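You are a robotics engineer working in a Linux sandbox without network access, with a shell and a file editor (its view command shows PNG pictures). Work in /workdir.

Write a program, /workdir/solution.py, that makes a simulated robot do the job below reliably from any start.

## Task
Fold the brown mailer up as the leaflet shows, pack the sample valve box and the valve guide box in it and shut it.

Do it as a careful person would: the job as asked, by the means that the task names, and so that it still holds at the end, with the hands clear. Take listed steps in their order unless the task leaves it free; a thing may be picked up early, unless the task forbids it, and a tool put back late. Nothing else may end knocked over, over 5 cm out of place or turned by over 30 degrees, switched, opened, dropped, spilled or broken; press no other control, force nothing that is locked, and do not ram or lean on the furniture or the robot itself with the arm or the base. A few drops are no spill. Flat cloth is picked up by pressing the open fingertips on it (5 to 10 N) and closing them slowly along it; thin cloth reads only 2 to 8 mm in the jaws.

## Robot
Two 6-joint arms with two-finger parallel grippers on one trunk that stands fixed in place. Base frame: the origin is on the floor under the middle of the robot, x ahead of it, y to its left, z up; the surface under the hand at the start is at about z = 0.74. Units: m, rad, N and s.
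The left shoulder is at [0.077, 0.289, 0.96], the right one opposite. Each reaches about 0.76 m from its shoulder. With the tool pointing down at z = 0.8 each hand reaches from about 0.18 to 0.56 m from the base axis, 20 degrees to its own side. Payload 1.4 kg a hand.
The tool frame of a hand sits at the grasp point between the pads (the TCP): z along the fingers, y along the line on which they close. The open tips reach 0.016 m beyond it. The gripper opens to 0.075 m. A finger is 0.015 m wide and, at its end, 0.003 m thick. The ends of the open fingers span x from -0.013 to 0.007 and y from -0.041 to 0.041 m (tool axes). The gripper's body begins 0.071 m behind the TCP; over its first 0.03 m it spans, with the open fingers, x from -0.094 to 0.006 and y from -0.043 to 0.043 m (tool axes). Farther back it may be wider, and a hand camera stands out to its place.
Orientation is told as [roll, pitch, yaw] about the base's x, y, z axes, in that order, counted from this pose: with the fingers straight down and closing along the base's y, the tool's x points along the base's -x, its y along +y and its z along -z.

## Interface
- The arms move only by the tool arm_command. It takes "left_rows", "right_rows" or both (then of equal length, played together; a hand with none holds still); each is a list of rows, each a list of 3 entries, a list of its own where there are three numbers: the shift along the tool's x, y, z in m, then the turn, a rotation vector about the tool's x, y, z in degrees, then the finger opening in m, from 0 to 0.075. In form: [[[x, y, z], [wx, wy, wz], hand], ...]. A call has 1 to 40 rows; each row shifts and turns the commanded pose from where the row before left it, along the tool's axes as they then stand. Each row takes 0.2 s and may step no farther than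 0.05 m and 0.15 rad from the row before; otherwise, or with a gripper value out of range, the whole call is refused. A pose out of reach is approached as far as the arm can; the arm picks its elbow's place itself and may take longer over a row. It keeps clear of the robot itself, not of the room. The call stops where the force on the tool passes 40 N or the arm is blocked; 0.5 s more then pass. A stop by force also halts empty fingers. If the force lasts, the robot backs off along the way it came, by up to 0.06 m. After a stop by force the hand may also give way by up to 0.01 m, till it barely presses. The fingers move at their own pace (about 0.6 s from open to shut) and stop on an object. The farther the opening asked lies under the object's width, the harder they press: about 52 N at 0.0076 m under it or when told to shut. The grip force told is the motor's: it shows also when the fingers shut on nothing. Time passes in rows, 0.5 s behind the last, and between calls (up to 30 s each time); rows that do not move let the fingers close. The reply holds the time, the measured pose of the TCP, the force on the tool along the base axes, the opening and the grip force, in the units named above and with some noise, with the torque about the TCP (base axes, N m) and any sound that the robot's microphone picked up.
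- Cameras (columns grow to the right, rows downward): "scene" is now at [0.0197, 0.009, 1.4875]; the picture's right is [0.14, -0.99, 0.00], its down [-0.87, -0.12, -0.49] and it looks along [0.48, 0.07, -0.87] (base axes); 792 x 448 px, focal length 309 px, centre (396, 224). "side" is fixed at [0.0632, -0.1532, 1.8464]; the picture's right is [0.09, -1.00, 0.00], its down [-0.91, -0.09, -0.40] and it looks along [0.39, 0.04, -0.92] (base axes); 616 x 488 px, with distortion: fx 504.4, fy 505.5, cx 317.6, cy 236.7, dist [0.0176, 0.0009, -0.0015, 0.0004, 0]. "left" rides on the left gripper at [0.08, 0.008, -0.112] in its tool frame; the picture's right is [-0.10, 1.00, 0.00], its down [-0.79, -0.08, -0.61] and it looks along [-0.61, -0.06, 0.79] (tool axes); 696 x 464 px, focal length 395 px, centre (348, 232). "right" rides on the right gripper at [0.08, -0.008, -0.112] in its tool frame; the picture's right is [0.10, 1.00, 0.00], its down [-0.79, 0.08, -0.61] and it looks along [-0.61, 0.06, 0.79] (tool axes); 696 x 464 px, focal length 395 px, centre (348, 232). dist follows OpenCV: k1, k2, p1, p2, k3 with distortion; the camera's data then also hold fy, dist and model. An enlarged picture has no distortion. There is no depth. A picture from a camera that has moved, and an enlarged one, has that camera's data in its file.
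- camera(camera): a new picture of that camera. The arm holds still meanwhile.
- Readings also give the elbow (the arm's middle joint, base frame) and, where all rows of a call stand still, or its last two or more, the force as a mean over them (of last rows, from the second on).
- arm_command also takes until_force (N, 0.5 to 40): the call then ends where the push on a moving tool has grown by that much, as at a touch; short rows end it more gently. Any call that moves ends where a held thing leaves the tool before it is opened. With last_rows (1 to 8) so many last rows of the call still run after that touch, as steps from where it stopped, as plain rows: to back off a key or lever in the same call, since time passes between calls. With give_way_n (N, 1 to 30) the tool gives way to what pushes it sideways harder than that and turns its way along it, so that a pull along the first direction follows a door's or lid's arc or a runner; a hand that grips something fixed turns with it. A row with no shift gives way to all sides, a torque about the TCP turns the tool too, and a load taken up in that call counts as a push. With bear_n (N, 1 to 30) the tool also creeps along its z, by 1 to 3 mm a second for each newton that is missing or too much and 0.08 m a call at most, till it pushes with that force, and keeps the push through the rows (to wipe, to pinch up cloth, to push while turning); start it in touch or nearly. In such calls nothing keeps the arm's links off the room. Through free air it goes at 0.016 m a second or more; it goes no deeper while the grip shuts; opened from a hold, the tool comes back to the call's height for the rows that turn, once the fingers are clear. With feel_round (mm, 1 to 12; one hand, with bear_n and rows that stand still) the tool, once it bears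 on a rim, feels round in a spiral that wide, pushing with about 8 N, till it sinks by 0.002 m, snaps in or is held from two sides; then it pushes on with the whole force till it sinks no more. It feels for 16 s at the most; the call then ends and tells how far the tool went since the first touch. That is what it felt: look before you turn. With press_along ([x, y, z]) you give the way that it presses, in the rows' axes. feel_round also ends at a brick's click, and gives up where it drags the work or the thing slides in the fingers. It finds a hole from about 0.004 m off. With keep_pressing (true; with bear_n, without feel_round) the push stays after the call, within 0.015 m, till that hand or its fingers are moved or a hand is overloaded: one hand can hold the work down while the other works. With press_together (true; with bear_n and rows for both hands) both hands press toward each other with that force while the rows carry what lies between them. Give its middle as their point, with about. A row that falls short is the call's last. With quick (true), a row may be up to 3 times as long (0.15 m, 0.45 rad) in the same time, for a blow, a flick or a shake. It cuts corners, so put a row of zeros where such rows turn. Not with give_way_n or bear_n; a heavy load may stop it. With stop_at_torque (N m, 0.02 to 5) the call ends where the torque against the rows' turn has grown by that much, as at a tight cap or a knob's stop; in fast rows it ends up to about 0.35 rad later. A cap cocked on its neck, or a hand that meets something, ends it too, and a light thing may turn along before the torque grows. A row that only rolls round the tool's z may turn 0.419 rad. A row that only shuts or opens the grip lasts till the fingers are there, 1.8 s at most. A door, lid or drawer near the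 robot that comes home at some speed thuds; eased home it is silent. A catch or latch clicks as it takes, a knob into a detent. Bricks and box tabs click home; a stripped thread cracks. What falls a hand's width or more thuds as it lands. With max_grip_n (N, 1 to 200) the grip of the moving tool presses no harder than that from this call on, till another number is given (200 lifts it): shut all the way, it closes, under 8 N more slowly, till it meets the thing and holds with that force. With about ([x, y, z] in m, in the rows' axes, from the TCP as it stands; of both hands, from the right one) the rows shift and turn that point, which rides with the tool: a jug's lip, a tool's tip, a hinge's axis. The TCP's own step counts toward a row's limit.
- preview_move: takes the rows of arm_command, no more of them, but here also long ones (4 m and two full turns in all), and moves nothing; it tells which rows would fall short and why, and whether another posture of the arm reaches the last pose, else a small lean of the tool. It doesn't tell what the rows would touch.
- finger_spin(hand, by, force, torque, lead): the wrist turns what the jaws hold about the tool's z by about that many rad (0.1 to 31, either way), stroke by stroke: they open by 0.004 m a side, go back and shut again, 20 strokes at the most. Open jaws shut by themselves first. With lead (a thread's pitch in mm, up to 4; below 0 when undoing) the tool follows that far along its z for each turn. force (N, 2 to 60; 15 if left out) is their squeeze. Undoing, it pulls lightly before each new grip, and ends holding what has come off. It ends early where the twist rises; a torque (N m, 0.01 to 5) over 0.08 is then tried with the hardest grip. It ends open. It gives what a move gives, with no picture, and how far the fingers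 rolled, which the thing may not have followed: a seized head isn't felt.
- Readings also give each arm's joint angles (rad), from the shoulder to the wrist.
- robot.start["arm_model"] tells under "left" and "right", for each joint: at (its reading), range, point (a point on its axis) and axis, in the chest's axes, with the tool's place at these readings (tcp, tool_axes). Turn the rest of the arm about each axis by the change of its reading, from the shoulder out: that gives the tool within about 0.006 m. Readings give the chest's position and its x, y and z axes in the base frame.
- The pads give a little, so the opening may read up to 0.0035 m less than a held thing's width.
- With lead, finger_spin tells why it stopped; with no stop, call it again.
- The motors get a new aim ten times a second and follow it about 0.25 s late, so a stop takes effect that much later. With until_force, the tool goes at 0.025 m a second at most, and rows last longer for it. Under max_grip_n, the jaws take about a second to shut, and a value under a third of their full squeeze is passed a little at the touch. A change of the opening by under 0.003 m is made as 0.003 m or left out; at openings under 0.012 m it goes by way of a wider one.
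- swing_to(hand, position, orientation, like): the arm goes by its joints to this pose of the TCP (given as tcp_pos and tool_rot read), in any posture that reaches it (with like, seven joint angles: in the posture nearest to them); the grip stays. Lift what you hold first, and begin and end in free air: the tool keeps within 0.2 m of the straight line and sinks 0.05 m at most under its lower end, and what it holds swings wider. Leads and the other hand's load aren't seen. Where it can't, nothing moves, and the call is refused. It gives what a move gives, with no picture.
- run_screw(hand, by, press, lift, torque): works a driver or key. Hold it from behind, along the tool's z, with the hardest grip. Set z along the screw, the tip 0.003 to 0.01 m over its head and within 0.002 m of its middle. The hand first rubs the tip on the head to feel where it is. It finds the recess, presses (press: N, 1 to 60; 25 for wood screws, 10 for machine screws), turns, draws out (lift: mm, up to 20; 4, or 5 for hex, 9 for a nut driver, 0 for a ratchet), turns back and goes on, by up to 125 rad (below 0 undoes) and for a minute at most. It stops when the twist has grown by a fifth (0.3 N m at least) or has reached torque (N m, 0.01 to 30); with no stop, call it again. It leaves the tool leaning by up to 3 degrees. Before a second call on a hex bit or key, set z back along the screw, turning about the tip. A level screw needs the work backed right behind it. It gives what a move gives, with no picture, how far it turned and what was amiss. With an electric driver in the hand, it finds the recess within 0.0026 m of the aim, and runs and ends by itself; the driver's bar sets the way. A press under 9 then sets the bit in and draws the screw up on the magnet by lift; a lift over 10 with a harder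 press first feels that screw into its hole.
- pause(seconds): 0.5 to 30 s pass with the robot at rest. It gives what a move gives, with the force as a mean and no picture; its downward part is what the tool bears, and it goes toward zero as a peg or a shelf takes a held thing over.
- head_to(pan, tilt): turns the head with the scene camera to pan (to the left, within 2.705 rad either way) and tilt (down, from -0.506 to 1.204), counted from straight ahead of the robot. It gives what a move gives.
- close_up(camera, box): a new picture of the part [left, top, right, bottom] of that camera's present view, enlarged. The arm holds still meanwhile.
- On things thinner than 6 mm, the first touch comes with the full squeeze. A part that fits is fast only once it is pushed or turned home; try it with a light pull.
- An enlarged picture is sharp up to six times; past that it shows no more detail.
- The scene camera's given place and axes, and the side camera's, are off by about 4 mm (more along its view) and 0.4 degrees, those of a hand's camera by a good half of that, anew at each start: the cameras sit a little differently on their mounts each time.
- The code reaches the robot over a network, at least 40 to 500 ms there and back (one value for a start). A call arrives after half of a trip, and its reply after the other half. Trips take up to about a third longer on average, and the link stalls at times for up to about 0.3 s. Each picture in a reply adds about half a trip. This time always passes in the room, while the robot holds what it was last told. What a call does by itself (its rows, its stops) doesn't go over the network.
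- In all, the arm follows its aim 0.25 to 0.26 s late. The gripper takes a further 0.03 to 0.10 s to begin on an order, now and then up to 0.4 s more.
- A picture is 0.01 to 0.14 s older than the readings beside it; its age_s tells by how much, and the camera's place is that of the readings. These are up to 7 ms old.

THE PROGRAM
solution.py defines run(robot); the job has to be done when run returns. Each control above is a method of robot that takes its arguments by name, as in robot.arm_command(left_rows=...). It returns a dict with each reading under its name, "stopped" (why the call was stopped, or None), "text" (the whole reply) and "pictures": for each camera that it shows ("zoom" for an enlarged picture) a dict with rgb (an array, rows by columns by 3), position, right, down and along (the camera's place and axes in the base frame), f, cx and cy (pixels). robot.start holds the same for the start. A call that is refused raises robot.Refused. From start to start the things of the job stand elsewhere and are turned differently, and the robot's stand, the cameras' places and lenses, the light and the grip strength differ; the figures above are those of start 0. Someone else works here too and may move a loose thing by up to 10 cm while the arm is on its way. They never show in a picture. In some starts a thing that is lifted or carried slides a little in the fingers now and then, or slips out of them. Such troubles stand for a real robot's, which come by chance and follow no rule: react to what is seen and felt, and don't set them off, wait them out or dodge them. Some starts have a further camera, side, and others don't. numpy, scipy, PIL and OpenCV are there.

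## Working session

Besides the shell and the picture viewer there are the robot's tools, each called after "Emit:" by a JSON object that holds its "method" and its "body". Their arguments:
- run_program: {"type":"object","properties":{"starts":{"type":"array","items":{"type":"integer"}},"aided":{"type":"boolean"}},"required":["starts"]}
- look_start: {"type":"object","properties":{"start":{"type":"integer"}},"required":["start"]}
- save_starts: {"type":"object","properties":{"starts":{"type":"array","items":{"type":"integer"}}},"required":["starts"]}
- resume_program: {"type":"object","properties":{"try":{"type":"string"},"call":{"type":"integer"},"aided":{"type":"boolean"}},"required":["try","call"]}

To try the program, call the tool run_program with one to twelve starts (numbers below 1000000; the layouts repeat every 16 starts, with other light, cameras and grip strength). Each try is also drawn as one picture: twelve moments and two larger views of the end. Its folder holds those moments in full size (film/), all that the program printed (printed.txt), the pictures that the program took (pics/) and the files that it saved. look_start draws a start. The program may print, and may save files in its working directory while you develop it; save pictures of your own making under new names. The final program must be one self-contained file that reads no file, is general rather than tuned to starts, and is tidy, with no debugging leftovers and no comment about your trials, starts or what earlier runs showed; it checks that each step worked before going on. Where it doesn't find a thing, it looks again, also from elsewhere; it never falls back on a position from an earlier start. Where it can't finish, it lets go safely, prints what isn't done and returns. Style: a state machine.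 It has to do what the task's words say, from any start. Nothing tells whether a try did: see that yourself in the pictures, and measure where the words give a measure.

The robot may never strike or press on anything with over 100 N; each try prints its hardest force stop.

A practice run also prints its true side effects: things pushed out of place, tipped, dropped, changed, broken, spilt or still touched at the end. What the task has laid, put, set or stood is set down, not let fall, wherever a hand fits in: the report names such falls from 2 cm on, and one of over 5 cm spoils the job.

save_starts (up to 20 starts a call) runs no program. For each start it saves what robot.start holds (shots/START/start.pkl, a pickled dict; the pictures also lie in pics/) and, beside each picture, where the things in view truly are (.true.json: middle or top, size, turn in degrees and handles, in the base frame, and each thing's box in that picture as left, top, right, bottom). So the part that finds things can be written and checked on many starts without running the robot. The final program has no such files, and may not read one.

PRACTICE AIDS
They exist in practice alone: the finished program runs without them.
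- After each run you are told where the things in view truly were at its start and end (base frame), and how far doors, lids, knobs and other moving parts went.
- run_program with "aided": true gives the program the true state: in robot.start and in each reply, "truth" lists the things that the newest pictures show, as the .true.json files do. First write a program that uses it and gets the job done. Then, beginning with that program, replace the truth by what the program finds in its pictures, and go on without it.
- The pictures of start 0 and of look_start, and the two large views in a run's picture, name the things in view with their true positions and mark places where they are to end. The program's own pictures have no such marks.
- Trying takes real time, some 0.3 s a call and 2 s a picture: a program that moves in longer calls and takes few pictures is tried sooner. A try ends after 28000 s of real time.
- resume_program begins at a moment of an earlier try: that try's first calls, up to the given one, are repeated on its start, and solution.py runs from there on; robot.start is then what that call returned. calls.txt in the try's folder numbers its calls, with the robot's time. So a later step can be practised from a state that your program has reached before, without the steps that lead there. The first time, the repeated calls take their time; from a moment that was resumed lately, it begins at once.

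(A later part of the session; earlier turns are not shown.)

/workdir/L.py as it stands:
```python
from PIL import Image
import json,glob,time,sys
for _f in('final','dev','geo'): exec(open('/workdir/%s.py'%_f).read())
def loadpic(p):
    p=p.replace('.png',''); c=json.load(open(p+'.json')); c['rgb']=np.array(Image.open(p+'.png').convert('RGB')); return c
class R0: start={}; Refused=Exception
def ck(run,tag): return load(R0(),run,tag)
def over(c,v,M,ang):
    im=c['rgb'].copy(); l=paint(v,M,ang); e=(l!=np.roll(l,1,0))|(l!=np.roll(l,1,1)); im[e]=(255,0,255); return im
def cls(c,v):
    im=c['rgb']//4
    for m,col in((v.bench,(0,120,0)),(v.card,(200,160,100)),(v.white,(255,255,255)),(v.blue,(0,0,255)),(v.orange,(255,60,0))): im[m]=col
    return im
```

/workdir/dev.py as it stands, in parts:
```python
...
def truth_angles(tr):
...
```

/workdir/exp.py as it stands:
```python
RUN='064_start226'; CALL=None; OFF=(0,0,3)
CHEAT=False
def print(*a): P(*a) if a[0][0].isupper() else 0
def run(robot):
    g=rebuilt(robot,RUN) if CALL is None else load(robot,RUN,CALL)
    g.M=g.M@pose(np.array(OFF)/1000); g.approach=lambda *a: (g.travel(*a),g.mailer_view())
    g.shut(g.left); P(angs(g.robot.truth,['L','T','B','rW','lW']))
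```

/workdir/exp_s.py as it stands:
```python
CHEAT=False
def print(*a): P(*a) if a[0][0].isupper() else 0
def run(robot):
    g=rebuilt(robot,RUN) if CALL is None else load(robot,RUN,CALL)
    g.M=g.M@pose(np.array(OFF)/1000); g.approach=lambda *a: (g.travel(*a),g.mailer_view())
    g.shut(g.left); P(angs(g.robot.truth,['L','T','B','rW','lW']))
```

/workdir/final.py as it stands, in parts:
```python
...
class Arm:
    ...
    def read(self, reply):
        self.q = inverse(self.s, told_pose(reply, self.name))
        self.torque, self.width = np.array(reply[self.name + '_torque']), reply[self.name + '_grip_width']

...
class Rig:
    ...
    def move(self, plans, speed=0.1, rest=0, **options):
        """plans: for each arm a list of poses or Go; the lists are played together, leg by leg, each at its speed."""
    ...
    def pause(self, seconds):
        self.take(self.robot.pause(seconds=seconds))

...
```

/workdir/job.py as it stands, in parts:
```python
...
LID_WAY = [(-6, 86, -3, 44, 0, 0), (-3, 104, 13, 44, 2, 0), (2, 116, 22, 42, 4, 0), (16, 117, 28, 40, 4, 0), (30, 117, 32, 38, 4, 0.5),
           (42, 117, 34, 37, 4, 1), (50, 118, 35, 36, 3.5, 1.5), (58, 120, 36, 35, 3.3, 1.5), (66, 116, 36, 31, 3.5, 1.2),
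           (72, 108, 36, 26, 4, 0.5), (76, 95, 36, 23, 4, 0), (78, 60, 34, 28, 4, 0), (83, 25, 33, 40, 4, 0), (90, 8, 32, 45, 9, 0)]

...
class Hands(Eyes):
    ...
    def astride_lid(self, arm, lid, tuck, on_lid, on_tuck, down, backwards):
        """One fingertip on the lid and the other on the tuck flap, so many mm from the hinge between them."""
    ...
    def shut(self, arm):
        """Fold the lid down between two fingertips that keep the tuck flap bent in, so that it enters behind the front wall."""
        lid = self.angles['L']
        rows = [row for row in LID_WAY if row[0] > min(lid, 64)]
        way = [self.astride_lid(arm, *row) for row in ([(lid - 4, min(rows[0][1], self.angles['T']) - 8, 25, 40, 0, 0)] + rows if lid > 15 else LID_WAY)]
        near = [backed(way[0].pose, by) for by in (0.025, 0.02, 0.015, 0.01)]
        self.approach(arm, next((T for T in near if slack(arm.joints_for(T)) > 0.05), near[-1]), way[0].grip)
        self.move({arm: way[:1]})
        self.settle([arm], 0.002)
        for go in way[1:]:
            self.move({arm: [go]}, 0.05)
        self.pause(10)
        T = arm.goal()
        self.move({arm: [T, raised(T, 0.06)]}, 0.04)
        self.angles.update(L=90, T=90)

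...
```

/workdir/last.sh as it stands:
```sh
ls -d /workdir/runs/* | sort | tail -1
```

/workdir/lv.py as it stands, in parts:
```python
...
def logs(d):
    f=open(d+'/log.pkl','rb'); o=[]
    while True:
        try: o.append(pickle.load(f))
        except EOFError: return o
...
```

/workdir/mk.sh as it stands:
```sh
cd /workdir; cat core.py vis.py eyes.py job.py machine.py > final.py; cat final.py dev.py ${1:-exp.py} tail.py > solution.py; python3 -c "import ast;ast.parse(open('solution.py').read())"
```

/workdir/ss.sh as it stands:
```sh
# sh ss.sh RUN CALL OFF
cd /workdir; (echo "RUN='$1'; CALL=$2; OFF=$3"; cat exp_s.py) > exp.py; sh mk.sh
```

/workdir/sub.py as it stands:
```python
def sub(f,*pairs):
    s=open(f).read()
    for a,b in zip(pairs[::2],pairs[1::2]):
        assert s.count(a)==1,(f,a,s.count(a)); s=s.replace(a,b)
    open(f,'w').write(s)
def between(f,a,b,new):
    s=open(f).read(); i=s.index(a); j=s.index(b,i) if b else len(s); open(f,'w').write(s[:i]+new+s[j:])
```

Emit:
{"method": "resume_program", "body": {"try": "064_start226", "call": 476, "aided": true}}

```text
start 226: the program ran to its end; ended at 1205 s after 27 calls; force stops 0; side effects: none; picture: runs/070_start226/film.png
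truly, at the start (base frame, m): brown mailer middle [0.381, 0.063, 0.741], turned -63.0 degrees; sample valve box middle [0.395, 0.394, 0.757], turned 124.0 degrees; brown mailer inside top [0.385, 0.065, 0.743], turned -63.0 degrees; valve guide box middle [0.493, -0.234, 0.75], turned 101.0 degrees; brown mailer left inner wall middle [0.293, 0.236, 0.741], turned to 0.0 degrees (shut 90.0, open 0.0); brown mailer left wall top middle [0.309, 0.205, 0.741], turned to 0.0 degrees (shut 90.0, open 0.0); brown mailer left outer wall middle [0.325, 0.174, 0.741], turned to -0.0 degrees (shut 90.0, open 0.0); brown mailer left back ear middle [0.406, 0.204, 0.741], turned to 0.0 degrees (shut 90.0, open 0.0); brown mailer left front ear middle [0.252, 0.126, 0.741], turned to -0.0 degrees (shut 90.0, open 0.0); brown mailer left lid wing middle [0.489, 0.236, 0.741], turned to 0.0 degrees (shut 90.0, open 0.0); brown mailer right front ear middle [0.356, -0.079, 0.741], turned to -0.0 degrees (shut 90.0, open 0.0); brown mailer front wall middle [0.303, 0.023, 0.741], turned to 0.0 degrees (shut 90.0, open 0.0); brown mailer back wall middle [0.46, 0.103, 0.741], turned to -0.0 degrees (shut 90.0, open 0.0); brown mailer right outer wall middle [0.438, -0.049, 0.741], turned to -0.0 degrees (shut 90.0, open 0.0); brown mailer lid middle [0.537, 0.142, 0.741], turned to -0.0 degrees (shut 90.0, open 0.0); brown mailer right wall top middle [0.454, -0.08, 0.741], turned to 0.0 degrees (shut 90.0, open 0.0)
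truly, at the end (base frame, m): brown mailer middle [0.369, 0.014, 0.741], turned -88.0 degrees; sample valve box middle [0.348, 0.011, 0.76], turned 93.0 degrees; brown mailer inside top [0.373, 0.014, 0.743], turned -88.0 degrees; valve guide box middle [0.398, -0.01, 0.753], turned -88.0 degrees; brown mailer lid middle [0.37, 0.014, 0.802], turned to 91.4 degrees (shut 90.0, open 0.0); brown mailer front wall middle [0.313, 0.011, 0.773], turned to 89.4 degrees (shut 90.0, open 0.0); brown mailer tuck flap middle [0.316, 0.011, 0.772], turned to 88.1 degrees (shut 90.0, open 0.0); brown mailer left wall top middle [0.366, 0.104, 0.805], turned to 89.6 degrees (shut 90.0, open 0.0); brown mailer left lid wing middle [0.367, 0.095, 0.779], turned to 92.2 degrees (shut 90.0, open 0.0); brown mailer left inner wall middle [0.366, 0.1, 0.774], turned to 89.8 degrees (shut 90.0, open 0.0); brown mailer left outer wall middle [0.365, 0.107, 0.773], turned to 89.6 degrees (shut 90.0, open 0.0); brown mailer right wall top middle [0.373, -0.077, 0.805], turned to 89.6 degrees (shut 90.0, open 0.0); brown mailer back wall middle [0.425, 0.016, 0.773], turned to 91.0 degrees (shut 90.0, open 0.0); brown mailer right lid wing middle [0.374, -0.066, 0.779], turned to 94.4 degrees (shut 90.0, open 0.0); brown mailer right inner wall middle [0.373, -0.073, 0.774], turned to 89.7 degrees (shut 90.0, open 0.0); brown mailer right outer wall middle [0.373, -0.08, 0.773], turned to 89.6 degrees (shut 90.0, open 0.0)
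truly, parts that move: brown mailer left inner wall turns from 90 (shut) to 0 (open) degrees: 0 at the start, 0 to 89.8 on the way, 89.8 at the end; brown mailer left wall top turns from 90 (shut) to 0 (open) degrees: 0 at the start, 0 to 89.6 on the way, 89.6 at the end; brown mailer left outer wall turns from 90 (shut) to 0 (open) degrees: -0 at the start, -0 to 89.6 on the way, 89.6 at the end; brown mailer left back ear turns from 90 (shut) to 0 (open) degrees: 0 at the start, 0 to 0 on the way, 0 at the end; brown mailer left front ear turns from 90 (shut) to 0 (open) degrees: -0 at the start, -0 to -0 on the way, -0 at the end; brown mailer left lid wing turns from 90 (shut) to 0 (open) degrees: 0 at the start, 0 to 92.3 on the way, 92.2 at the end; brown mailer right front ear turns from 90 (shut) to 0 (open) degrees: -0 at the start, -0 to -0 on the way, -0 at the end; brown mailer front wall turns from 90 (shut) to 0 (open) degrees: 0 at the start, 0 to 89.5 on the way, 89.4 at the end
```

```bash
cd /workdir; cat $(sh last.sh)/out.txt | tail -5; python3 lv.py - 0 100 L,T l
```

```text
{'sample valve box': array([  1.732, -20.952, 180.013]), 'valve guide box': array([23.043, 27.821, -0.   ])}
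   vis (-3 -0 -0.3) 
  ~ 16 shut stopped in row 2 (left hand) the held thing left the tool; the commanded pose is now the 
  ~ 18 shut stopped in row 2 (left hand) the held thing left the tool; the commanded pose is now the 
B=91 L=91 T=88 lW=92 rW=94 M(369 14 0)-88/0Traceback (most recent call last):
    m, n = a.shape[-2:]
    ^^^^
ValueError: not enough values to unpack (expected 2, got 0)

During handling of the above exception, another exception occurred:

Traceback (most recent call last):
  File "/workdir/lv.py", line 21, in <module>
    s='%d %s'%(e['n'],e['tag'][:7]); Mi=inv(e['M'])
                                        ~~~^^^^^^^^
numpy.linalg.LinAlgError: 0-dimensional array given. Array must be at least two-dimensional
```

```bash
cd /workdir && python3 lv.py - 7 100 L,T l
```

```text
8 shut L(-13,44,178) e-1,-1,-3 F0,2,0 w45.6/0 L=-0 T=82 M 0,0,0 
9 shut L(-11,44,179) e0,0,-2 F1,2,2 w45.6/0 L=-0 T=81 M 0,0,0 
10 shut L(-11,43,180) e0,-1,-1 F-1,-1,-1 w45.6/0 L=-0 T=79 M 0,0,0 
11 shut L(-12,35,161) e0,-3,-4 F2,2,1 w45.6/0 L=3 T=102 M 0,0,0 
12 shut L(-13,24,147) e-2,-8,-8 F1,2,3 w39.7/0 L=8 T=116 M 0,0,0 
13 shut L(-13,12,142) e-2,-1,-3 F1,3,3 w39.7/1 L=15 T=117 M 0,0,0 
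14 shut L(-13,0,132) e-2,3,1 F0,2,5 w39.7/1 L=24 T=118 M 0,0,0 
15 shut L(-14,-12,120) e-2,3,2 F0,-1,4 w40.0/2 L=35 T=119 M 0,0,0 
16 shut L(-14,-17,109) e-3,4,2 F-2,0,2 w39.4/1 L=43 T=122 M 0,0,0 
17 shut L(-13,-18,107) e-2,2,0 F-1,-1,4 w39.4/2 L=44 T=121 M 0,0,0 
18 shut L(-14,-21,99) e-3,4,3 F-1,-1,2 w36.3/2 L=52 T=126 M 0,-1,0 
19 shut L(-13,-23,96) e-2,1,0 F1,0,2 w36.6/2 L=54 T=125 M 0,-1,0 
20 shut L(-14,-31,83) e-2,-1,-4 F-1,-1,4 w36.6/3 L=66 T=120 M 0,-1,0 
21 shut L(-14,-36,75) e-2,-3,-5 F2,1,2 w40.0/3 L=73 T=109 M 0,0,0 
22 shut L(-14,-38,71) e-2,-2,-5 F-1,-1,4 w43.1/0 L=76 T=101 M 0,0,0 
23 shut L(-16,-49,68) e-4,-3,-7 F0,0,2 w55.8/1 L=79 T=99 M -3,-9,3 
24 shut L(-16,-56,67) e-4,1,-4 F0,0,2 w72.2/0 L=82 T=97 M -3,-10,3 
25 shut L(-20,-66,57) e-9,-5,-5 F-1,-1,9 w75.0/0 L=92 T=88 M -6,-16,4 
26 shut L(-20,-66,57) e-8,-5,-5 F-1,-1,9 w75.0/0 L=92 T=88 M -6,-16,4 
27 shut L(-14,-61,120) e-2,0,-2 F-1,0,-1 w75.0/0 L=91 T=88 M -6,-16,4 
```

```bash
cd /workdir && python3 - <<'F'
exec(open('sub.py').read())
sub('job.py',"(72, 108, 36, 26, 4, 0.5), (76, 95, 36, 23, 4, 0), (78, 60, 34, 28, 4, 0), (83, 25, 33, 40, 4, 0), (90, 8, 32, 45, 9, 0)]",
"(71, 108, 36, 25, 3.5, 0.5), (73, 85, 35, 24, 3.5, 0), (75, 55, 34, 28, 3.5, 0), (82, 20, 33, 42, 4, 0.5), (90, 8, 33, 45, 9, 1.5)]")
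F
sh ss.sh 062_start203 520 "(0,0,0)"
```

```text
(no output)
```

Emit:
{"method": "resume_program", "body": {"try": "062_start203", "call": 520, "aided": true}}

```text
start 203: the program ran to its end; ended at 1203 s after 21 calls; force stops 0; side effects: none; picture: runs/071_start203/film.png
truly, at the start (base frame, m): brown mailer middle [0.387, 0.043, 0.741], turned -86.0 degrees; sample valve box middle [0.586, 0.235, 0.757], turned 29.0 degrees; brown mailer inside top [0.391, 0.043, 0.743], turned -86.0 degrees; valve guide box middle [0.466, -0.313, 0.75], turned 67.0 degrees; brown mailer right front ear middle [0.309, -0.078, 0.741], turned to -0.0 degrees (shut 90.0, open 0.0); brown mailer right wall top middle [0.399, -0.117, 0.741], turned to 0.0 degrees (shut 90.0, open 0.0); brown mailer right outer wall middle [0.396, -0.082, 0.741], turned to -0.0 degrees (shut 90.0, open 0.0); brown mailer right inner wall middle [0.401, -0.151, 0.741], turned to 0.0 degrees (shut 90.0, open 0.0); brown mailer front wall middle [0.3, 0.036, 0.741], turned to 0.0 degrees (shut 90.0, open 0.0); brown mailer right back ear middle [0.482, -0.066, 0.741], turned to 0.0 degrees (shut 90.0, open 0.0); brown mailer back wall middle [0.475, 0.049, 0.741], turned to -0.0 degrees (shut 90.0, open 0.0); brown mailer right lid wing middle [0.569, -0.05, 0.741], turned to 0.0 degrees (shut 90.0, open 0.0); brown mailer left front ear middle [0.293, 0.151, 0.741], turned to -0.0 degrees (shut 90.0, open 0.0); brown mailer left outer wall middle [0.379, 0.167, 0.741], turned to -0.0 degrees (shut 90.0, open 0.0); brown mailer lid middle [0.561, 0.055, 0.741], turned to -0.0 degrees (shut 90.0, open 0.0); brown mailer left inner wall middle [0.374, 0.236, 0.741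], turned to 0.0 degrees (shut 90.0, open 0.0)
truly, at the end (base frame, m): brown mailer middle [0.371, 0.016, 0.741], turned -92.0 degrees; sample valve box middle [0.351, 0.018, 0.76], turned -92.0 degrees; brown mailer inside top [0.375, 0.016, 0.743], turned -92.0 degrees; valve guide box middle [0.398, -0.005, 0.753], turned 87.0 degrees; brown mailer lid middle [0.371, 0.016, 0.802], turned to 91.5 degrees (shut 90.0, open 0.0); brown mailer front wall middle [0.314, 0.018, 0.773], turned to 89.4 degrees (shut 90.0, open 0.0); brown mailer tuck flap middle [0.317, 0.018, 0.772], turned to 88.1 degrees (shut 90.0, open 0.0); brown mailer left wall top middle [0.374, 0.107, 0.805], turned to 89.2 degrees (shut 90.0, open 0.0); brown mailer left front ear middle [0.342, 0.108, 0.772], turned to 89.5 degrees (shut 90.0, open 0.0); brown mailer left lid wing middle [0.375, 0.097, 0.779], turned to 94.2 degrees (shut 90.0, open 0.0); brown mailer left inner wall middle [0.374, 0.103, 0.774], turned to 90.2 degrees (shut 90.0, open 0.0); brown mailer left outer wall middle [0.374, 0.11, 0.773], turned to 89.6 degrees (shut 90.0, open 0.0); brown mailer right wall top middle [0.368, -0.074, 0.805], turned to 88.7 degrees (shut 90.0, open 0.0); brown mailer right lid wing middle [0.369, -0.061, 0.779], turned to 100.1 degrees (shut 90.0, open 0.0); brown mailer left back ear middle [0.405, 0.105, 0.771], turned to 89.5 degrees (shut 90.0, open 0.0); brown mailer back wall middle [0.427, 0.014, 0.773], turned to 90.9 degrees (shut 90.0, open 0.0)
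truly, parts that move: brown mailer right front ear turns from 90 (shut) to 0 (open) degrees: -0 at the start, -14.6 to 147.4 on the way, 89.5 at the end; brown mailer right wall top turns from 90 (shut) to 0 (open) degrees: 0 at the start, -0.2 to 89.2 on the way, 88.7 at the end; brown mailer right outer wall turns from 90 (shut) to 0 (open) degrees: -0 at the start, -0 to 90.4 on the way, 89.6 at the end; brown mailer right inner wall turns from 90 (shut) to 0 (open) degrees: 0 at the start, 0 to 103.3 on the way, 90.6 at the end; brown mailer front wall turns from 90 (shut) to 0 (open) degrees: 0 at the start, 0 to 142 on the way, 89.4 at the end; brown mailer right back ear turns from 90 (shut) to 0 (open) degrees: 0 at the start, -16.1 to 147.4 on the way, 89.5 at the end; brown mailer back wall turns from 90 (shut) to 0 (open) degrees: -0 at the start, -0 to 143.6 on the way, 90.9 at the end; brown mailer right lid wing turns from 90 (shut) to 0 (open) degrees: 0 at the start, 0 to 167.4 on the way, 100.1 at the end
```

```bash
cd /workdir; cat $(sh last.sh)/out.txt | tail -5; python3 lv.py - 500 600 L,T l
```

```text
  ~ 533 shut stopped in row 2 (left hand) the held thing left the tool; the commanded pose is now the 
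B=91 L=92 T=88 lW=94 rW=100 M(371 16 0)-92/0
522 shut L(-20,47,204) e2,0,1 F-1,-2,-2 w45.3/0 L=-1 T=77 M 0,0,0 
525 shut L(-10,43,180) e1,-1,-1 F0,1,1 w45.3/0 L=-0 T=83 M 0,0,0 
526 shut L(-11,34,161) e1,-4,-5 F-1,-2,0 w45.3/0 L=4 T=105 M 0,0,0 
527 shut L(-12,23,149) e0,-8,-6 F1,2,3 w40.0/3 L=9 T=115 M 0,0,0 
528 shut L(-11,12,145) e0,-1,0 F1,2,6 w40.0/2 L=15 T=115 M 0,0,0 
529 shut L(-12,-1,136) e0,2,5 F1,0,6 w40.3/4 L=24 T=115 M 0,0,0 
530 shut L(-12,-15,120) e-1,-1,3 F1,-1,4 w40.0/3 L=39 T=115 M 0,0,0 
531 shut L(-12,-21,104) e-1,0,-3 F2,0,3 w40.6/6 L=52 T=115 M 0,4,0 
532 shut L(-13,-25,93) e-1,-1,-3 F1,-1,4 w39.1/9 L=60 T=115 M 0,4,0 
533 shut L(-12,-29,84) e-1,0,-3 F0,0,1 w38.1/2 L=69 T=114 M 1,5,0 
534 shut L(-13,-30,84) e-1,0,-2 F0,-1,2 w37.8/2 L=69 T=113 M 1,5,0 
535 shut L(-12,-33,80) e-1,0,-3 F0,-1,2 w38.1/3 L=73 T=106 M 0,5,0 
536 shut L(-13,-37,79) e-1,1,-3 F-1,0,1 w46.5/0 L=74 T=101 M 0,4,0 
537 shut L(-14,-43,77) e-2,2,-3 F-1,0,2 w56.7/0 L=76 T=100 M -1,2,0 
538 shut L(-14,-52,72) e-2,5,-2 F-2,-2,2 w74.7/0 L=82 T=97 M -1,0,1 
539 shut L(-16,-55,60) e-4,5,-3 F-1,-1,10 w74.7/0 L=92 T=88 M -1,0,1 
540 shut L(-16,-54,60) e-4,5,-3 F-1,-1,11 w74.7/0 L=92 T=88 M -1,0,1 
541 shut L(-15,-58,118) e-4,2,-4 F0,0,-2 w74.7/0 L=92 T=88 M -1,0,1 
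```

```bash
cd /workdir; sh ss.sh 062_start203 520 "(0,-5,5)"
```

```text
(no output)
```

Emit:
{"method": "resume_program", "body": {"try": "062_start203", "call": 520, "aided": true}}

```text
start 203: the program ran to its end; ended at 1204 s after 24 calls; force stops 0; side effects: none; picture: runs/072_start203/film.png
truly, at the start (base frame, m): brown mailer middle [0.387, 0.043, 0.741], turned -86.0 degrees; sample valve box middle [0.586, 0.235, 0.757], turned 29.0 degrees; brown mailer inside top [0.391, 0.043, 0.743], turned -86.0 degrees; valve guide box middle [0.466, -0.313, 0.75], turned 67.0 degrees; brown mailer right front ear middle [0.309, -0.078, 0.741], turned to -0.0 degrees (shut 90.0, open 0.0); brown mailer right wall top middle [0.399, -0.117, 0.741], turned to 0.0 degrees (shut 90.0, open 0.0); brown mailer right outer wall middle [0.396, -0.082, 0.741], turned to -0.0 degrees (shut 90.0, open 0.0); brown mailer right inner wall middle [0.401, -0.151, 0.741], turned to 0.0 degrees (shut 90.0, open 0.0); brown mailer front wall middle [0.3, 0.036, 0.741], turned to 0.0 degrees (shut 90.0, open 0.0); brown mailer right back ear middle [0.482, -0.066, 0.741], turned to 0.0 degrees (shut 90.0, open 0.0); brown mailer back wall middle [0.475, 0.049, 0.741], turned to -0.0 degrees (shut 90.0, open 0.0); brown mailer right lid wing middle [0.569, -0.05, 0.741], turned to 0.0 degrees (shut 90.0, open 0.0); brown mailer left front ear middle [0.293, 0.151, 0.741], turned to -0.0 degrees (shut 90.0, open 0.0); brown mailer left outer wall middle [0.379, 0.167, 0.741], turned to -0.0 degrees (shut 90.0, open 0.0); brown mailer lid middle [0.561, 0.055, 0.741], turned to -0.0 degrees (shut 90.0, open 0.0); brown mailer left inner wall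 middle [0.374, 0.236, 0.741], turned to 0.0 degrees (shut 90.0, open 0.0)
truly, at the end (base frame, m): brown mailer middle [0.37, 0.017, 0.741], turned -92.0 degrees; sample valve box middle [0.35, 0.019, 0.76], turned -92.0 degrees; brown mailer inside top [0.374, 0.017, 0.743], turned -92.0 degrees; valve guide box middle [0.397, -0.004, 0.753], turned 87.0 degrees; brown mailer lid middle [0.371, 0.017, 0.802], turned to 91.4 degrees (shut 90.0, open 0.0); brown mailer front wall middle [0.313, 0.019, 0.773], turned to 89.4 degrees (shut 90.0, open 0.0); brown mailer tuck flap middle [0.316, 0.019, 0.772], turned to 88.2 degrees (shut 90.0, open 0.0); brown mailer left wall top middle [0.373, 0.107, 0.805], turned to 89.2 degrees (shut 90.0, open 0.0); brown mailer left lid wing middle [0.374, 0.097, 0.779], turned to 94.2 degrees (shut 90.0, open 0.0); brown mailer left inner wall middle [0.373, 0.104, 0.774], turned to 90.1 degrees (shut 90.0, open 0.0); brown mailer left outer wall middle [0.373, 0.111, 0.773], turned to 89.6 degrees (shut 90.0, open 0.0); brown mailer right wall top middle [0.367, -0.073, 0.805], turned to 88.7 degrees (shut 90.0, open 0.0); brown mailer right lid wing middle [0.369, -0.061, 0.779], turned to 100.1 degrees (shut 90.0, open 0.0); brown mailer back wall middle [0.426, 0.015, 0.773], turned to 91.0 degrees (shut 90.0, open 0.0); brown mailer right inner wall middle [0.367, -0.069, 0.774], turned to 90.7 degrees (shut 90.0, open 0.0); brown mailer right outer wall middle [0.367, -0.076, 0.773], turned to 89.6 degrees (shut 90.0, open 0.0)
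truly, parts that move: brown mailer right front ear turns from 90 (shut) to 0 (open) degrees: -0 at the start, -0 to -0 on the way, -0 at the end; brown mailer right wall top turns from 90 (shut) to 0 (open) degrees: 0 at the start, 0 to 88.7 on the way, 88.7 at the end; brown mailer right outer wall turns from 90 (shut) to 0 (open) degrees: -0 at the start, -0 to 89.6 on the way, 89.6 at the end; brown mailer right inner wall turns from 90 (shut) to 0 (open) degrees: 0 at the start, 0 to 90.7 on the way, 90.7 at the end; brown mailer front wall turns from 90 (shut) to 0 (open) degrees: 0 at the start, 0 to 89.4 on the way, 89.4 at the end; brown mailer right back ear turns from 90 (shut) to 0 (open) degrees: 0 at the start, 0 to 0 on the way, 0 at the end; brown mailer back wall turns from 90 (shut) to 0 (open) degrees: -0 at the start, -0 to 91.2 on the way, 91 at the end; brown mailer right lid wing turns from 90 (shut) to 0 (open) degrees: 0 at the start, 0 to 100.2 on the way, 100.1 at the end
```

```bash
cd /workdir && python3 lv.py - 525 600 L,T l;  sh ss.sh 062_start203 520 "(0,5,5)"
```

```text
525 shut L(-10,45,180) e2,0,-1 F0,1,1 w45.3/0 L=-0 T=78 M 0,0,0 
526 shut L(-11,43,175) e1,-1,-6 F1,2,1 w45.3/0 L=0 T=83 M 0,0,0 
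527 shut L(-10,46,186) e1,1,5 F2,4,1 w45.3/0 L=0 T=77 M 0,0,0 
528 shut L(-11,46,180) e0,1,-1 F2,1,2 w45.3/0 L=0 T=77 M 0,0,0 
529 shut L(-10,35,159) e1,-3,-6 F2,3,2 w45.3/0 L=4 T=100 M 0,0,0 
530 shut L(-12,28,145) e0,-4,-10 F3,2,2 w39.7/2 L=9 T=115 M 0,0,0 
531 shut L(-12,17,141) e0,3,-4 F1,4,5 w39.7/1 L=15 T=115 M 0,0,0 
532 shut L(-12,3,132) e0,6,1 F1,2,5 w39.7/2 L=25 T=115 M 0,0,0 
533 shut L(-12,-10,118) e-1,4,1 F1,1,4 w39.7/2 L=37 T=115 M 0,0,0 
534 shut L(-13,-17,109) e-1,4,2 F1,-1,5 w40.0/2 L=45 T=115 M 0,0,0 
535 shut L(-13,-25,93) e-1,0,-4 F1,1,2 w37.8/1 L=60 T=106 M 0,5,0 
536 shut L(-13,-25,93) e-2,-1,-3 F0,-1,1 w37.8/1 L=60 T=106 M 0,5,0 
537 shut L(-13,-28,86) e-1,1,-1 F-1,-2,5 w37.8/0 L=65 T=105 M 0,5,0 
538 shut L(-12,-32,81) e-1,1,-1 F-2,-1,2 w37.8/1 L=70 T=104 M 0,5,0 
539 shut L(-13,-37,79) e-2,1,-3 F-1,0,1 w46.2/0 L=72 T=103 M 0,4,0 
540 shut L(-13,-45,78) e-2,1,-3 F-1,0,2 w56.4/0 L=74 T=102 M -1,1,1 
541 shut L(-14,-53,71) e-3,4,-3 F-1,0,2 w74.4/0 L=80 T=98 M -2,-1,1 
542 shut L(-17,-57,55) e-5,3,-7 F0,-1,13 w74.1/0 L=91 T=88 M -2,-1,1 
543 shut L(-17,-57,55) e-5,3,-7 F0,0,11 w74.4/0 L=91 T=88 M -2,-1,1 
544 shut L(-14,-58,120) e-2,3,-2 F1,0,-2 w74.4/0 L=91 T=88 M -2,-1,1 
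```

Emit:
{"method": "resume_program", "body": {"try": "062_start203", "call": 520, "aided": true}}

```text
start 203: the program ran to its end; ended at 1203 s after 22 calls; force stops 0; side effects: none; picture: runs/073_start203/film.png
truly, at the start (base frame, m): brown mailer middle [0.387, 0.043, 0.741], turned -86.0 degrees; sample valve box middle [0.586, 0.235, 0.757], turned 29.0 degrees; brown mailer inside top [0.391, 0.043, 0.743], turned -86.0 degrees; valve guide box middle [0.466, -0.313, 0.75], turned 67.0 degrees; brown mailer right front ear middle [0.309, -0.078, 0.741], turned to -0.0 degrees (shut 90.0, open 0.0); brown mailer right wall top middle [0.399, -0.117, 0.741], turned to 0.0 degrees (shut 90.0, open 0.0); brown mailer right outer wall middle [0.396, -0.082, 0.741], turned to -0.0 degrees (shut 90.0, open 0.0); brown mailer right inner wall middle [0.401, -0.151, 0.741], turned to 0.0 degrees (shut 90.0, open 0.0); brown mailer front wall middle [0.3, 0.036, 0.741], turned to 0.0 degrees (shut 90.0, open 0.0); brown mailer right back ear middle [0.482, -0.066, 0.741], turned to 0.0 degrees (shut 90.0, open 0.0); brown mailer back wall middle [0.475, 0.049, 0.741], turned to -0.0 degrees (shut 90.0, open 0.0); brown mailer right lid wing middle [0.569, -0.05, 0.741], turned to 0.0 degrees (shut 90.0, open 0.0); brown mailer left front ear middle [0.293, 0.151, 0.741], turned to -0.0 degrees (shut 90.0, open 0.0); brown mailer left outer wall middle [0.379, 0.167, 0.741], turned to -0.0 degrees (shut 90.0, open 0.0); brown mailer lid middle [0.561, 0.055, 0.741], turned to -0.0 degrees (shut 90.0, open 0.0); brown mailer left inner wall middle [0.374, 0.236, 0.741], turned to 0.0 degrees (shut 90.0, open 0.0)
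truly, at the end (base frame, m): brown mailer middle [0.372, 0.02, 0.741], turned -92.0 degrees; sample valve box middle [0.351, 0.021, 0.76], turned -91.0 degrees; brown mailer inside top [0.376, 0.02, 0.743], turned -92.0 degrees; valve guide box middle [0.398, -0.002, 0.753], turned 87.0 degrees; brown mailer lid middle [0.373, 0.02, 0.802], turned to 91.4 degrees (shut 90.0, open 0.0); brown mailer front wall middle [0.316, 0.022, 0.773], turned to 89.3 degrees (shut 90.0, open 0.0); brown mailer tuck flap middle [0.319, 0.022, 0.772], turned to 88.2 degrees (shut 90.0, open 0.0); brown mailer left wall top middle [0.376, 0.11, 0.805], turned to 89.2 degrees (shut 90.0, open 0.0); brown mailer left lid wing middle [0.376, 0.1, 0.779], turned to 94.2 degrees (shut 90.0, open 0.0); brown mailer left inner wall middle [0.375, 0.107, 0.774], turned to 90.2 degrees (shut 90.0, open 0.0); brown mailer right wall top middle [0.369, -0.07, 0.805], turned to 88.7 degrees (shut 90.0, open 0.0); brown mailer left outer wall middle [0.376, 0.114, 0.773], turned to 89.6 degrees (shut 90.0, open 0.0); brown mailer right lid wing middle [0.371, -0.058, 0.779], turned to 100.0 degrees (shut 90.0, open 0.0); brown mailer back wall middle [0.428, 0.018, 0.773], turned to 91.1 degrees (shut 90.0, open 0.0); brown mailer right inner wall middle [0.369, -0.066, 0.774], turned to 90.7 degrees (shut 90.0, open 0.0); brown mailer right outer wall middle [0.369, -0.073, 0.773], turned to 89.6 degrees (shut 90.0, open 0.0)
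truly, parts that move: brown mailer right front ear turns from 90 (shut) to 0 (open) degrees: -0 at the start, -0 to -0 on the way, -0 at the end; brown mailer right wall top turns from 90 (shut) to 0 (open) degrees: 0 at the start, 0 to 88.7 on the way, 88.7 at the end; brown mailer right outer wall turns from 90 (shut) to 0 (open) degrees: -0 at the start, -0 to 89.6 on the way, 89.6 at the end; brown mailer right inner wall turns from 90 (shut) to 0 (open) degrees: 0 at the start, 0 to 90.7 on the way, 90.7 at the end; brown mailer front wall turns from 90 (shut) to 0 (open) degrees: 0 at the start, 0 to 89.5 on the way, 89.3 at the end; brown mailer right back ear turns from 90 (shut) to 0 (open) degrees: 0 at the start, 0 to 0 on the way, 0 at the end; brown mailer back wall turns from 90 (shut) to 0 (open) degrees: -0 at the start, -0 to 91.2 on the way, 91.1 at the end; brown mailer right lid wing turns from 90 (shut) to 0 (open) degrees: 0 at the start, 0 to 100.2 on the way, 100 at the end
```

```bash
cd /workdir && python3 lv.py - 525 600 L,T l
```

```text
525 shut L(-10,44,178) e2,0,-3 F0,1,0 w45.3/0 L=-1 T=78 M 0,0,0 
526 shut L(-12,45,180) e0,1,-1 F1,2,0 w45.3/0 L=-1 T=77 M 0,0,0 
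527 shut L(-11,37,161) e1,-1,-4 F1,3,2 w45.3/1 L=2 T=102 M 0,0,0 
528 shut L(-12,24,148) e0,-8,-7 F2,1,4 w39.4/0 L=6 T=115 M 0,0,0 
529 shut L(-12,9,142) e-1,-4,-3 F2,2,4 w39.7/1 L=14 T=115 M 0,0,0 
530 shut L(-12,-5,133) e-1,-1,2 F1,0,5 w40.0/2 L=24 T=115 M 0,0,0 
531 shut L(-13,-17,120) e-1,-2,3 F1,-1,8 w40.3/4 L=35 T=115 M 0,0,0 
532 shut L(-13,-22,102) e-2,-1,-4 F1,0,2 w40.0/4 L=50 T=115 M 1,6,0 
533 shut L(-13,-27,93) e-1,-2,-3 F-1,-1,2 w38.1/1 L=58 T=115 M 1,8,0 
534 shut L(-14,-26,94) e-2,-1,-2 F0,-1,3 w37.8/0 L=57 T=115 M 1,9,-1 
535 shut L(-14,-31,83) e-2,-1,-4 F0,-1,4 w38.1/2 L=66 T=109 M -1,10,-1 
536 shut L(-13,-35,78) e-2,-2,-4 F-1,0,2 w37.8/1 L=71 T=103 M -1,10,-1 
537 shut L(-12,-38,79) e-1,1,-2 F-1,0,2 w45.9/0 L=71 T=103 M -1,10,-1 
538 shut L(-13,-42,79) e-1,3,-2 F-1,0,1 w56.4/0 L=71 T=103 M -1,8,0 
539 shut L(-14,-52,72) e-2,5,-2 F0,0,2 w74.1/1 L=78 T=99 M -1,6,0 
540 shut L(-18,-60,55) e-7,1,-7 F0,-1,10 w73.8/0 L=91 T=88 M -5,1,1 
541 shut L(-18,-60,55) e-7,0,-7 F0,0,11 w74.1/0 L=91 T=88 M -5,1,1 
542 shut L(-15,-59,121) e-3,2,-2 F0,0,-1 w73.8/0 L=91 T=88 M -5,1,1 
```

```bash
cd /workdir && python3 - <<'F'
exec(open('/workdir/lv.py').read().split("if __name__")[0])
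for d in ['runs/059_start0','runs/059_start1','runs/059_start2','runs/059_start8','runs/062_start203','runs/062_start204','runs/062_start206']:
    E=[e for e in logs(d) if e['tag'].startswith('shut')]
    print(d[5:],' '.join('%d/%d(w%.1f/%d)'%(truth_angles(e['truth']).get('L',0),truth_angles(e['truth']).get('T',0),e['hands']['left'][1]*1000,e['hands']['left'][4]) for e in E[:20] if 10<truth_angles(e['truth']).get('L',0)<68 and e['hands']['left'][1]<0.044))
g=ck('062_start203',520); print([round(g.astride_lid(g.left,*r).grip*1000,1) for r in LID_WAY])
F
```

```text
059_start0 20/110(w39.5/1) 28/115(w39.8/2) 42/115(w39.8/1) 58/107(w37.5/2) 63/107(w37.0/0) 64/112(w37.8/2) 63/105(w42.6/0) 57/91(w39.2/0) 55/92(w42.3/0)
059_start1 16/115(w39.6/1) 26/115(w40.0/3) 43/115(w40.0/2) 47/115(w40.0/2) 52/107(w38.9/1) 54/107(w39.2/2) 61/115(w37.1/4) 59/114(w36.4/2) 66/106(w38.5/3) 65/104(w42.5/0)
059_start2 15/115(w40.3/2) 26/115(w40.0/2) 42/114(w40.0/2) 54/112(w39.5/2) 63/116(w36.5/3) 61/114(w36.5/1)
059_start8 16/115(w38.9/6) 16/115(w38.7/6) 25/115(w38.4/4) 44/115(w38.1/2) 55/113(w38.1/2) 62/111(w38.1/1)
062_start203 17/115(w39.7/1) 26/115(w40.0/2) 38/115(w40.3/3) 56/105(w39.7/1) 54/108(w37.5/1) 62/106(w37.5/2) 67/104(w37.5/2) 66/104(w43.7/0)
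062_start204 15/115(w39.8/2) 24/115(w40.0/3) 40/115(w39.8/2) 45/115(w39.8/2) 50/114(w39.4/2) 59/112(w39.0/1) 59/115(w36.8/2) 67/111(w37.8/3) 67/104(w42.4/0)
062_start206 14/115(w40.0/1) 23/115(w40.0/4) 41/115(w40.0/1) 52/114(w39.4/2) 60/115(w36.8/5) 66/114(w37.8/2)
[np.float64(45.3), np.float64(44.7), np.float64(40.2), np.float64(39.4), np.float64(39.5), np.float64(39.7), np.float64(39.1), np.float64(38.1), np.float64(38.3), np.float64(39.3), np.float64(46.1), np.float64(56.4), np.float64(74.4), np.float64(78.0)]
```

```bash
cd /workdir && python3 - <<'F'
exec(open('sub.py').read())
sub('job.py',"(50, 118, 35, 36, 3.5, 1.5), (58, 120, 36, 35, 3.3, 1.5), (66, 116, 36, 31, 3.5, 1.2),","(50, 121, 35, 34, 3.3, 1.5), (58, 124, 35, 32, 3.2, 1.5), (66, 122, 35, 29, 3.5, 1.2),",
"(71, 108, 36, 25, 3.5, 0.5)","(71, 108, 35, 24, 3.5, 0.5)",
"            self.move({arm: [go]}, 0.05)\n        self.pause(10)","            self.move({arm: [go]}, 0.05, max_grip_n=8)\n        self.pause(10)")
F
sh ss.sh 062_start203 520 "(0,-5,5)"; python3 - <<'F'
exec(open('/workdir/L.py').read())
g=ck('062_start203',520); print([round(float(g.astride_lid(g.left,*r).grip*1000),1) for r in LID_WAY])
F
```

```text
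[45.3, 44.7, 40.2, 39.4, 39.5, 39.7, 36.6, 34.2, 34.1, 38.2, 46.1, 56.4, 74.4, 78.0]
```

Emit:
{"method": "resume_program", "body": {"try": "062_start203", "call": 520, "aided": true}}

```text
start 203: the program ran to its end; ended at 1203 s after 23 calls; force stops 0; side effects: none; picture: runs/074_start203/film.png
truly, at the start (base frame, m): brown mailer middle [0.387, 0.043, 0.741], turned -86.0 degrees; sample valve box middle [0.586, 0.235, 0.757], turned 29.0 degrees; brown mailer inside top [0.391, 0.043, 0.743], turned -86.0 degrees; valve guide box middle [0.466, -0.313, 0.75], turned 67.0 degrees; brown mailer right front ear middle [0.309, -0.078, 0.741], turned to -0.0 degrees (shut 90.0, open 0.0); brown mailer right wall top middle [0.399, -0.117, 0.741], turned to 0.0 degrees (shut 90.0, open 0.0); brown mailer right outer wall middle [0.396, -0.082, 0.741], turned to -0.0 degrees (shut 90.0, open 0.0); brown mailer right inner wall middle [0.401, -0.151, 0.741], turned to 0.0 degrees (shut 90.0, open 0.0); brown mailer front wall middle [0.3, 0.036, 0.741], turned to 0.0 degrees (shut 90.0, open 0.0); brown mailer right back ear middle [0.482, -0.066, 0.741], turned to 0.0 degrees (shut 90.0, open 0.0); brown mailer back wall middle [0.475, 0.049, 0.741], turned to -0.0 degrees (shut 90.0, open 0.0); brown mailer right lid wing middle [0.569, -0.05, 0.741], turned to 0.0 degrees (shut 90.0, open 0.0); brown mailer left front ear middle [0.293, 0.151, 0.741], turned to -0.0 degrees (shut 90.0, open 0.0); brown mailer left outer wall middle [0.379, 0.167, 0.741], turned to -0.0 degrees (shut 90.0, open 0.0); brown mailer lid middle [0.561, 0.055, 0.741], turned to -0.0 degrees (shut 90.0, open 0.0); brown mailer left inner wall middle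 [0.374, 0.236, 0.741], turned to 0.0 degrees (shut 90.0, open 0.0)
truly, at the end (base frame, m): brown mailer middle [0.37, 0.017, 0.741], turned -92.0 degrees; sample valve box middle [0.35, 0.018, 0.76], turned -92.0 degrees; brown mailer inside top [0.374, 0.016, 0.743], turned -92.0 degrees; valve guide box middle [0.397, -0.006, 0.753], turned 86.0 degrees; brown mailer lid middle [0.37, 0.017, 0.802], turned to 91.3 degrees (shut 90.0, open 0.0); brown mailer front wall middle [0.313, 0.019, 0.773], turned to 89.3 degrees (shut 90.0, open 0.0); brown mailer tuck flap middle [0.316, 0.019, 0.772], turned to 88.3 degrees (shut 90.0, open 0.0); brown mailer left wall top middle [0.374, 0.107, 0.805], turned to 89.2 degrees (shut 90.0, open 0.0); brown mailer left lid wing middle [0.374, 0.097, 0.779], turned to 94.2 degrees (shut 90.0, open 0.0); brown mailer left inner wall middle [0.373, 0.103, 0.774], turned to 90.1 degrees (shut 90.0, open 0.0); brown mailer left outer wall middle [0.374, 0.11, 0.773], turned to 89.6 degrees (shut 90.0, open 0.0); brown mailer right wall top middle [0.367, -0.074, 0.805], turned to 88.7 degrees (shut 90.0, open 0.0); brown mailer right lid wing middle [0.368, -0.061, 0.779], turned to 100.0 degrees (shut 90.0, open 0.0); brown mailer back wall middle [0.426, 0.014, 0.773], turned to 91.1 degrees (shut 90.0, open 0.0); brown mailer right inner wall middle [0.367, -0.07, 0.774], turned to 90.6 degrees (shut 90.0, open 0.0); brown mailer right outer wall middle [0.366, -0.077, 0.773], turned to 89.6 degrees (shut 90.0, open 0.0)
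truly, parts that move: brown mailer right front ear turns from 90 (shut) to 0 (open) degrees: -0 at the start, -0 to -0 on the way, -0 at the end; brown mailer right wall top turns from 90 (shut) to 0 (open) degrees: 0 at the start, 0 to 88.7 on the way, 88.7 at the end; brown mailer right outer wall turns from 90 (shut) to 0 (open) degrees: -0 at the start, -0 to 89.6 on the way, 89.6 at the end; brown mailer right inner wall turns from 90 (shut) to 0 (open) degrees: 0 at the start, 0 to 90.6 on the way, 90.6 at the end; brown mailer front wall turns from 90 (shut) to 0 (open) degrees: 0 at the start, 0 to 89.4 on the way, 89.3 at the end; brown mailer right back ear turns from 90 (shut) to 0 (open) degrees: 0 at the start, 0 to 0 on the way, 0 at the end; brown mailer back wall turns from 90 (shut) to 0 (open) degrees: -0 at the start, -0 to 91.2 on the way, 91.1 at the end; brown mailer right lid wing turns from 90 (shut) to 0 (open) degrees: 0 at the start, 0 to 100.2 on the way, 100 at the end
```

```bash
cd /workdir && python3 lv.py - 529 600 L,T l
```

```text
529 shut L(-12,28,146) e0,-3,-9 F1,1,2 w39.4/0 L=9 T=114 M 0,0,0 
530 shut L(-12,16,141) e0,3,-4 F3,4,4 w39.7/1 L=15 T=115 M 0,0,0 
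531 shut L(-12,3,132) e-1,6,1 F1,3,5 w40.0/2 L=25 T=115 M 0,0,0 
532 shut L(-12,-11,118) e-1,4,1 F1,2,6 w39.7/1 L=38 T=115 M 0,0,0 
533 shut L(-13,-18,108) e-1,2,1 F0,0,4 w36.3/3 L=47 T=115 M 0,1,0 
534 shut L(-13,-25,94) e-2,-1,-4 F1,0,2 w34.4/1 L=59 T=114 M 0,3,0 
535 shut L(-13,-23,96) e-2,1,-2 F2,-1,1 w34.4/0 L=58 T=113 M 0,3,0 
536 shut L(-13,-30,83) e-1,-2,-5 F0,-1,4 w34.7/2 L=68 T=107 M 0,3,0 
537 shut L(-12,-33,80) e-1,0,-3 F-1,-1,2 w38.7/0 L=71 T=103 M 0,3,0 
538 shut L(-13,-37,79) e-1,1,-2 F-1,0,2 w45.9/1 L=71 T=103 M 0,3,0 
539 shut L(-13,-44,78) e-2,2,-3 F-1,0,2 w56.7/0 L=73 T=102 M -1,0,1 
540 shut L(-14,-52,72) e-2,6,-2 F0,-1,2 w74.4/0 L=79 T=99 M -1,-1,1 
541 shut L(-17,-57,55) e-5,3,-7 F0,-1,14 w74.1/0 L=91 T=88 M -2,-1,1 
542 shut L(-17,-57,55) e-5,3,-7 F1,0,10 w74.4/0 L=91 T=88 M -2,-1,1 
543 shut L(-15,-57,121) e-3,3,-1 F1,1,0 w74.4/0 L=91 T=88 M -2,-1,1 
```

```bash
cd /workdir && sh ss.sh 064_start226 None "(0,4,-3)"
```

```text
(no output)
```

Emit:
{"method": "resume_program", "body": {"try": "064_start226", "call": 476, "aided": true}}

```text
start 226: the program ran to its end; ended at 1201 s after 25 calls; force stops 0; side effects: none; picture: runs/075_start226/film.png
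truly, at the start (base frame, m): brown mailer middle [0.381, 0.063, 0.741], turned -63.0 degrees; sample valve box middle [0.395, 0.394, 0.757], turned 124.0 degrees; brown mailer inside top [0.385, 0.065, 0.743], turned -63.0 degrees; valve guide box middle [0.493, -0.234, 0.75], turned 101.0 degrees; brown mailer left inner wall middle [0.293, 0.236, 0.741], turned to 0.0 degrees (shut 90.0, open 0.0); brown mailer left wall top middle [0.309, 0.205, 0.741], turned to 0.0 degrees (shut 90.0, open 0.0); brown mailer left outer wall middle [0.325, 0.174, 0.741], turned to -0.0 degrees (shut 90.0, open 0.0); brown mailer left back ear middle [0.406, 0.204, 0.741], turned to 0.0 degrees (shut 90.0, open 0.0); brown mailer left front ear middle [0.252, 0.126, 0.741], turned to -0.0 degrees (shut 90.0, open 0.0); brown mailer left lid wing middle [0.489, 0.236, 0.741], turned to 0.0 degrees (shut 90.0, open 0.0); brown mailer right front ear middle [0.356, -0.079, 0.741], turned to -0.0 degrees (shut 90.0, open 0.0); brown mailer front wall middle [0.303, 0.023, 0.741], turned to 0.0 degrees (shut 90.0, open 0.0); brown mailer back wall middle [0.46, 0.103, 0.741], turned to -0.0 degrees (shut 90.0, open 0.0); brown mailer right outer wall middle [0.438, -0.049, 0.741], turned to -0.0 degrees (shut 90.0, open 0.0); brown mailer lid middle [0.537, 0.142, 0.741], turned to -0.0 degrees (shut 90.0, open 0.0); brown mailer right wall top middle [0.454, -0.08, 0.741], turned to 0.0 degrees (shut 90.0, open 0.0)
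truly, at the end (base frame, m): brown mailer middle [0.376, 0.009, 0.741], turned -89.0 degrees; sample valve box middle [0.356, 0.006, 0.76], turned 91.0 degrees; brown mailer inside top [0.38, 0.009, 0.743], turned -89.0 degrees; valve guide box middle [0.404, -0.015, 0.753], turned -89.0 degrees; brown mailer lid middle [0.377, 0.009, 0.812], turned to 81.0 degrees (shut 90.0, open 0.0); brown mailer tuck flap middle [0.322, 0.008, 0.792], turned to 97.4 degrees (shut 90.0, open 0.0); brown mailer front wall middle [0.319, 0.008, 0.773], turned to 89.4 degrees (shut 90.0, open 0.0); brown mailer left wall top middle [0.374, 0.099, 0.805], turned to 89.6 degrees (shut 90.0, open 0.0); brown mailer left lid wing middle [0.371, 0.09, 0.789], turned to 92.2 degrees (shut 90.0, open 0.0); brown mailer left inner wall middle [0.374, 0.096, 0.774], turned to 89.8 degrees (shut 90.0, open 0.0); brown mailer left outer wall middle [0.374, 0.103, 0.773], turned to 89.6 degrees (shut 90.0, open 0.0); brown mailer right lid wing middle [0.374, -0.071, 0.789], turned to 94.4 degrees (shut 90.0, open 0.0); brown mailer right wall top middle [0.377, -0.081, 0.805], turned to 89.6 degrees (shut 90.0, open 0.0); brown mailer back wall middle [0.431, 0.01, 0.773], turned to 90.9 degrees (shut 90.0, open 0.0); brown mailer right inner wall middle [0.377, -0.077, 0.774], turned to 89.7 degrees (shut 90.0, open 0.0); brown mailer right outer wall middle [0.377, -0.084, 0.773], turned to 89.6 degrees (shut 90.0, open 0.0)
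truly, parts that move: brown mailer left inner wall turns from 90 (shut) to 0 (open) degrees: 0 at the start, 0 to 89.8 on the way, 89.8 at the end; brown mailer left wall top turns from 90 (shut) to 0 (open) degrees: 0 at the start, 0 to 89.6 on the way, 89.6 at the end; brown mailer left outer wall turns from 90 (shut) to 0 (open) degrees: -0 at the start, -0 to 89.6 on the way, 89.6 at the end; brown mailer left back ear turns from 90 (shut) to 0 (open) degrees: 0 at the start, 0 to 0 on the way, 0 at the end; brown mailer left front ear turns from 90 (shut) to 0 (open) degrees: -0 at the start, -0 to -0 on the way, -0 at the end; brown mailer left lid wing turns from 90 (shut) to 0 (open) degrees: 0 at the start, 0 to 92.3 on the way, 92.2 at the end; brown mailer right front ear turns from 90 (shut) to 0 (open) degrees: -0 at the start, -0 to -0 on the way, -0 at the end; brown mailer front wall turns from 90 (shut) to 0 (open) degrees: 0 at the start, 0 to 89.5 on the way, 89.4 at the end
```

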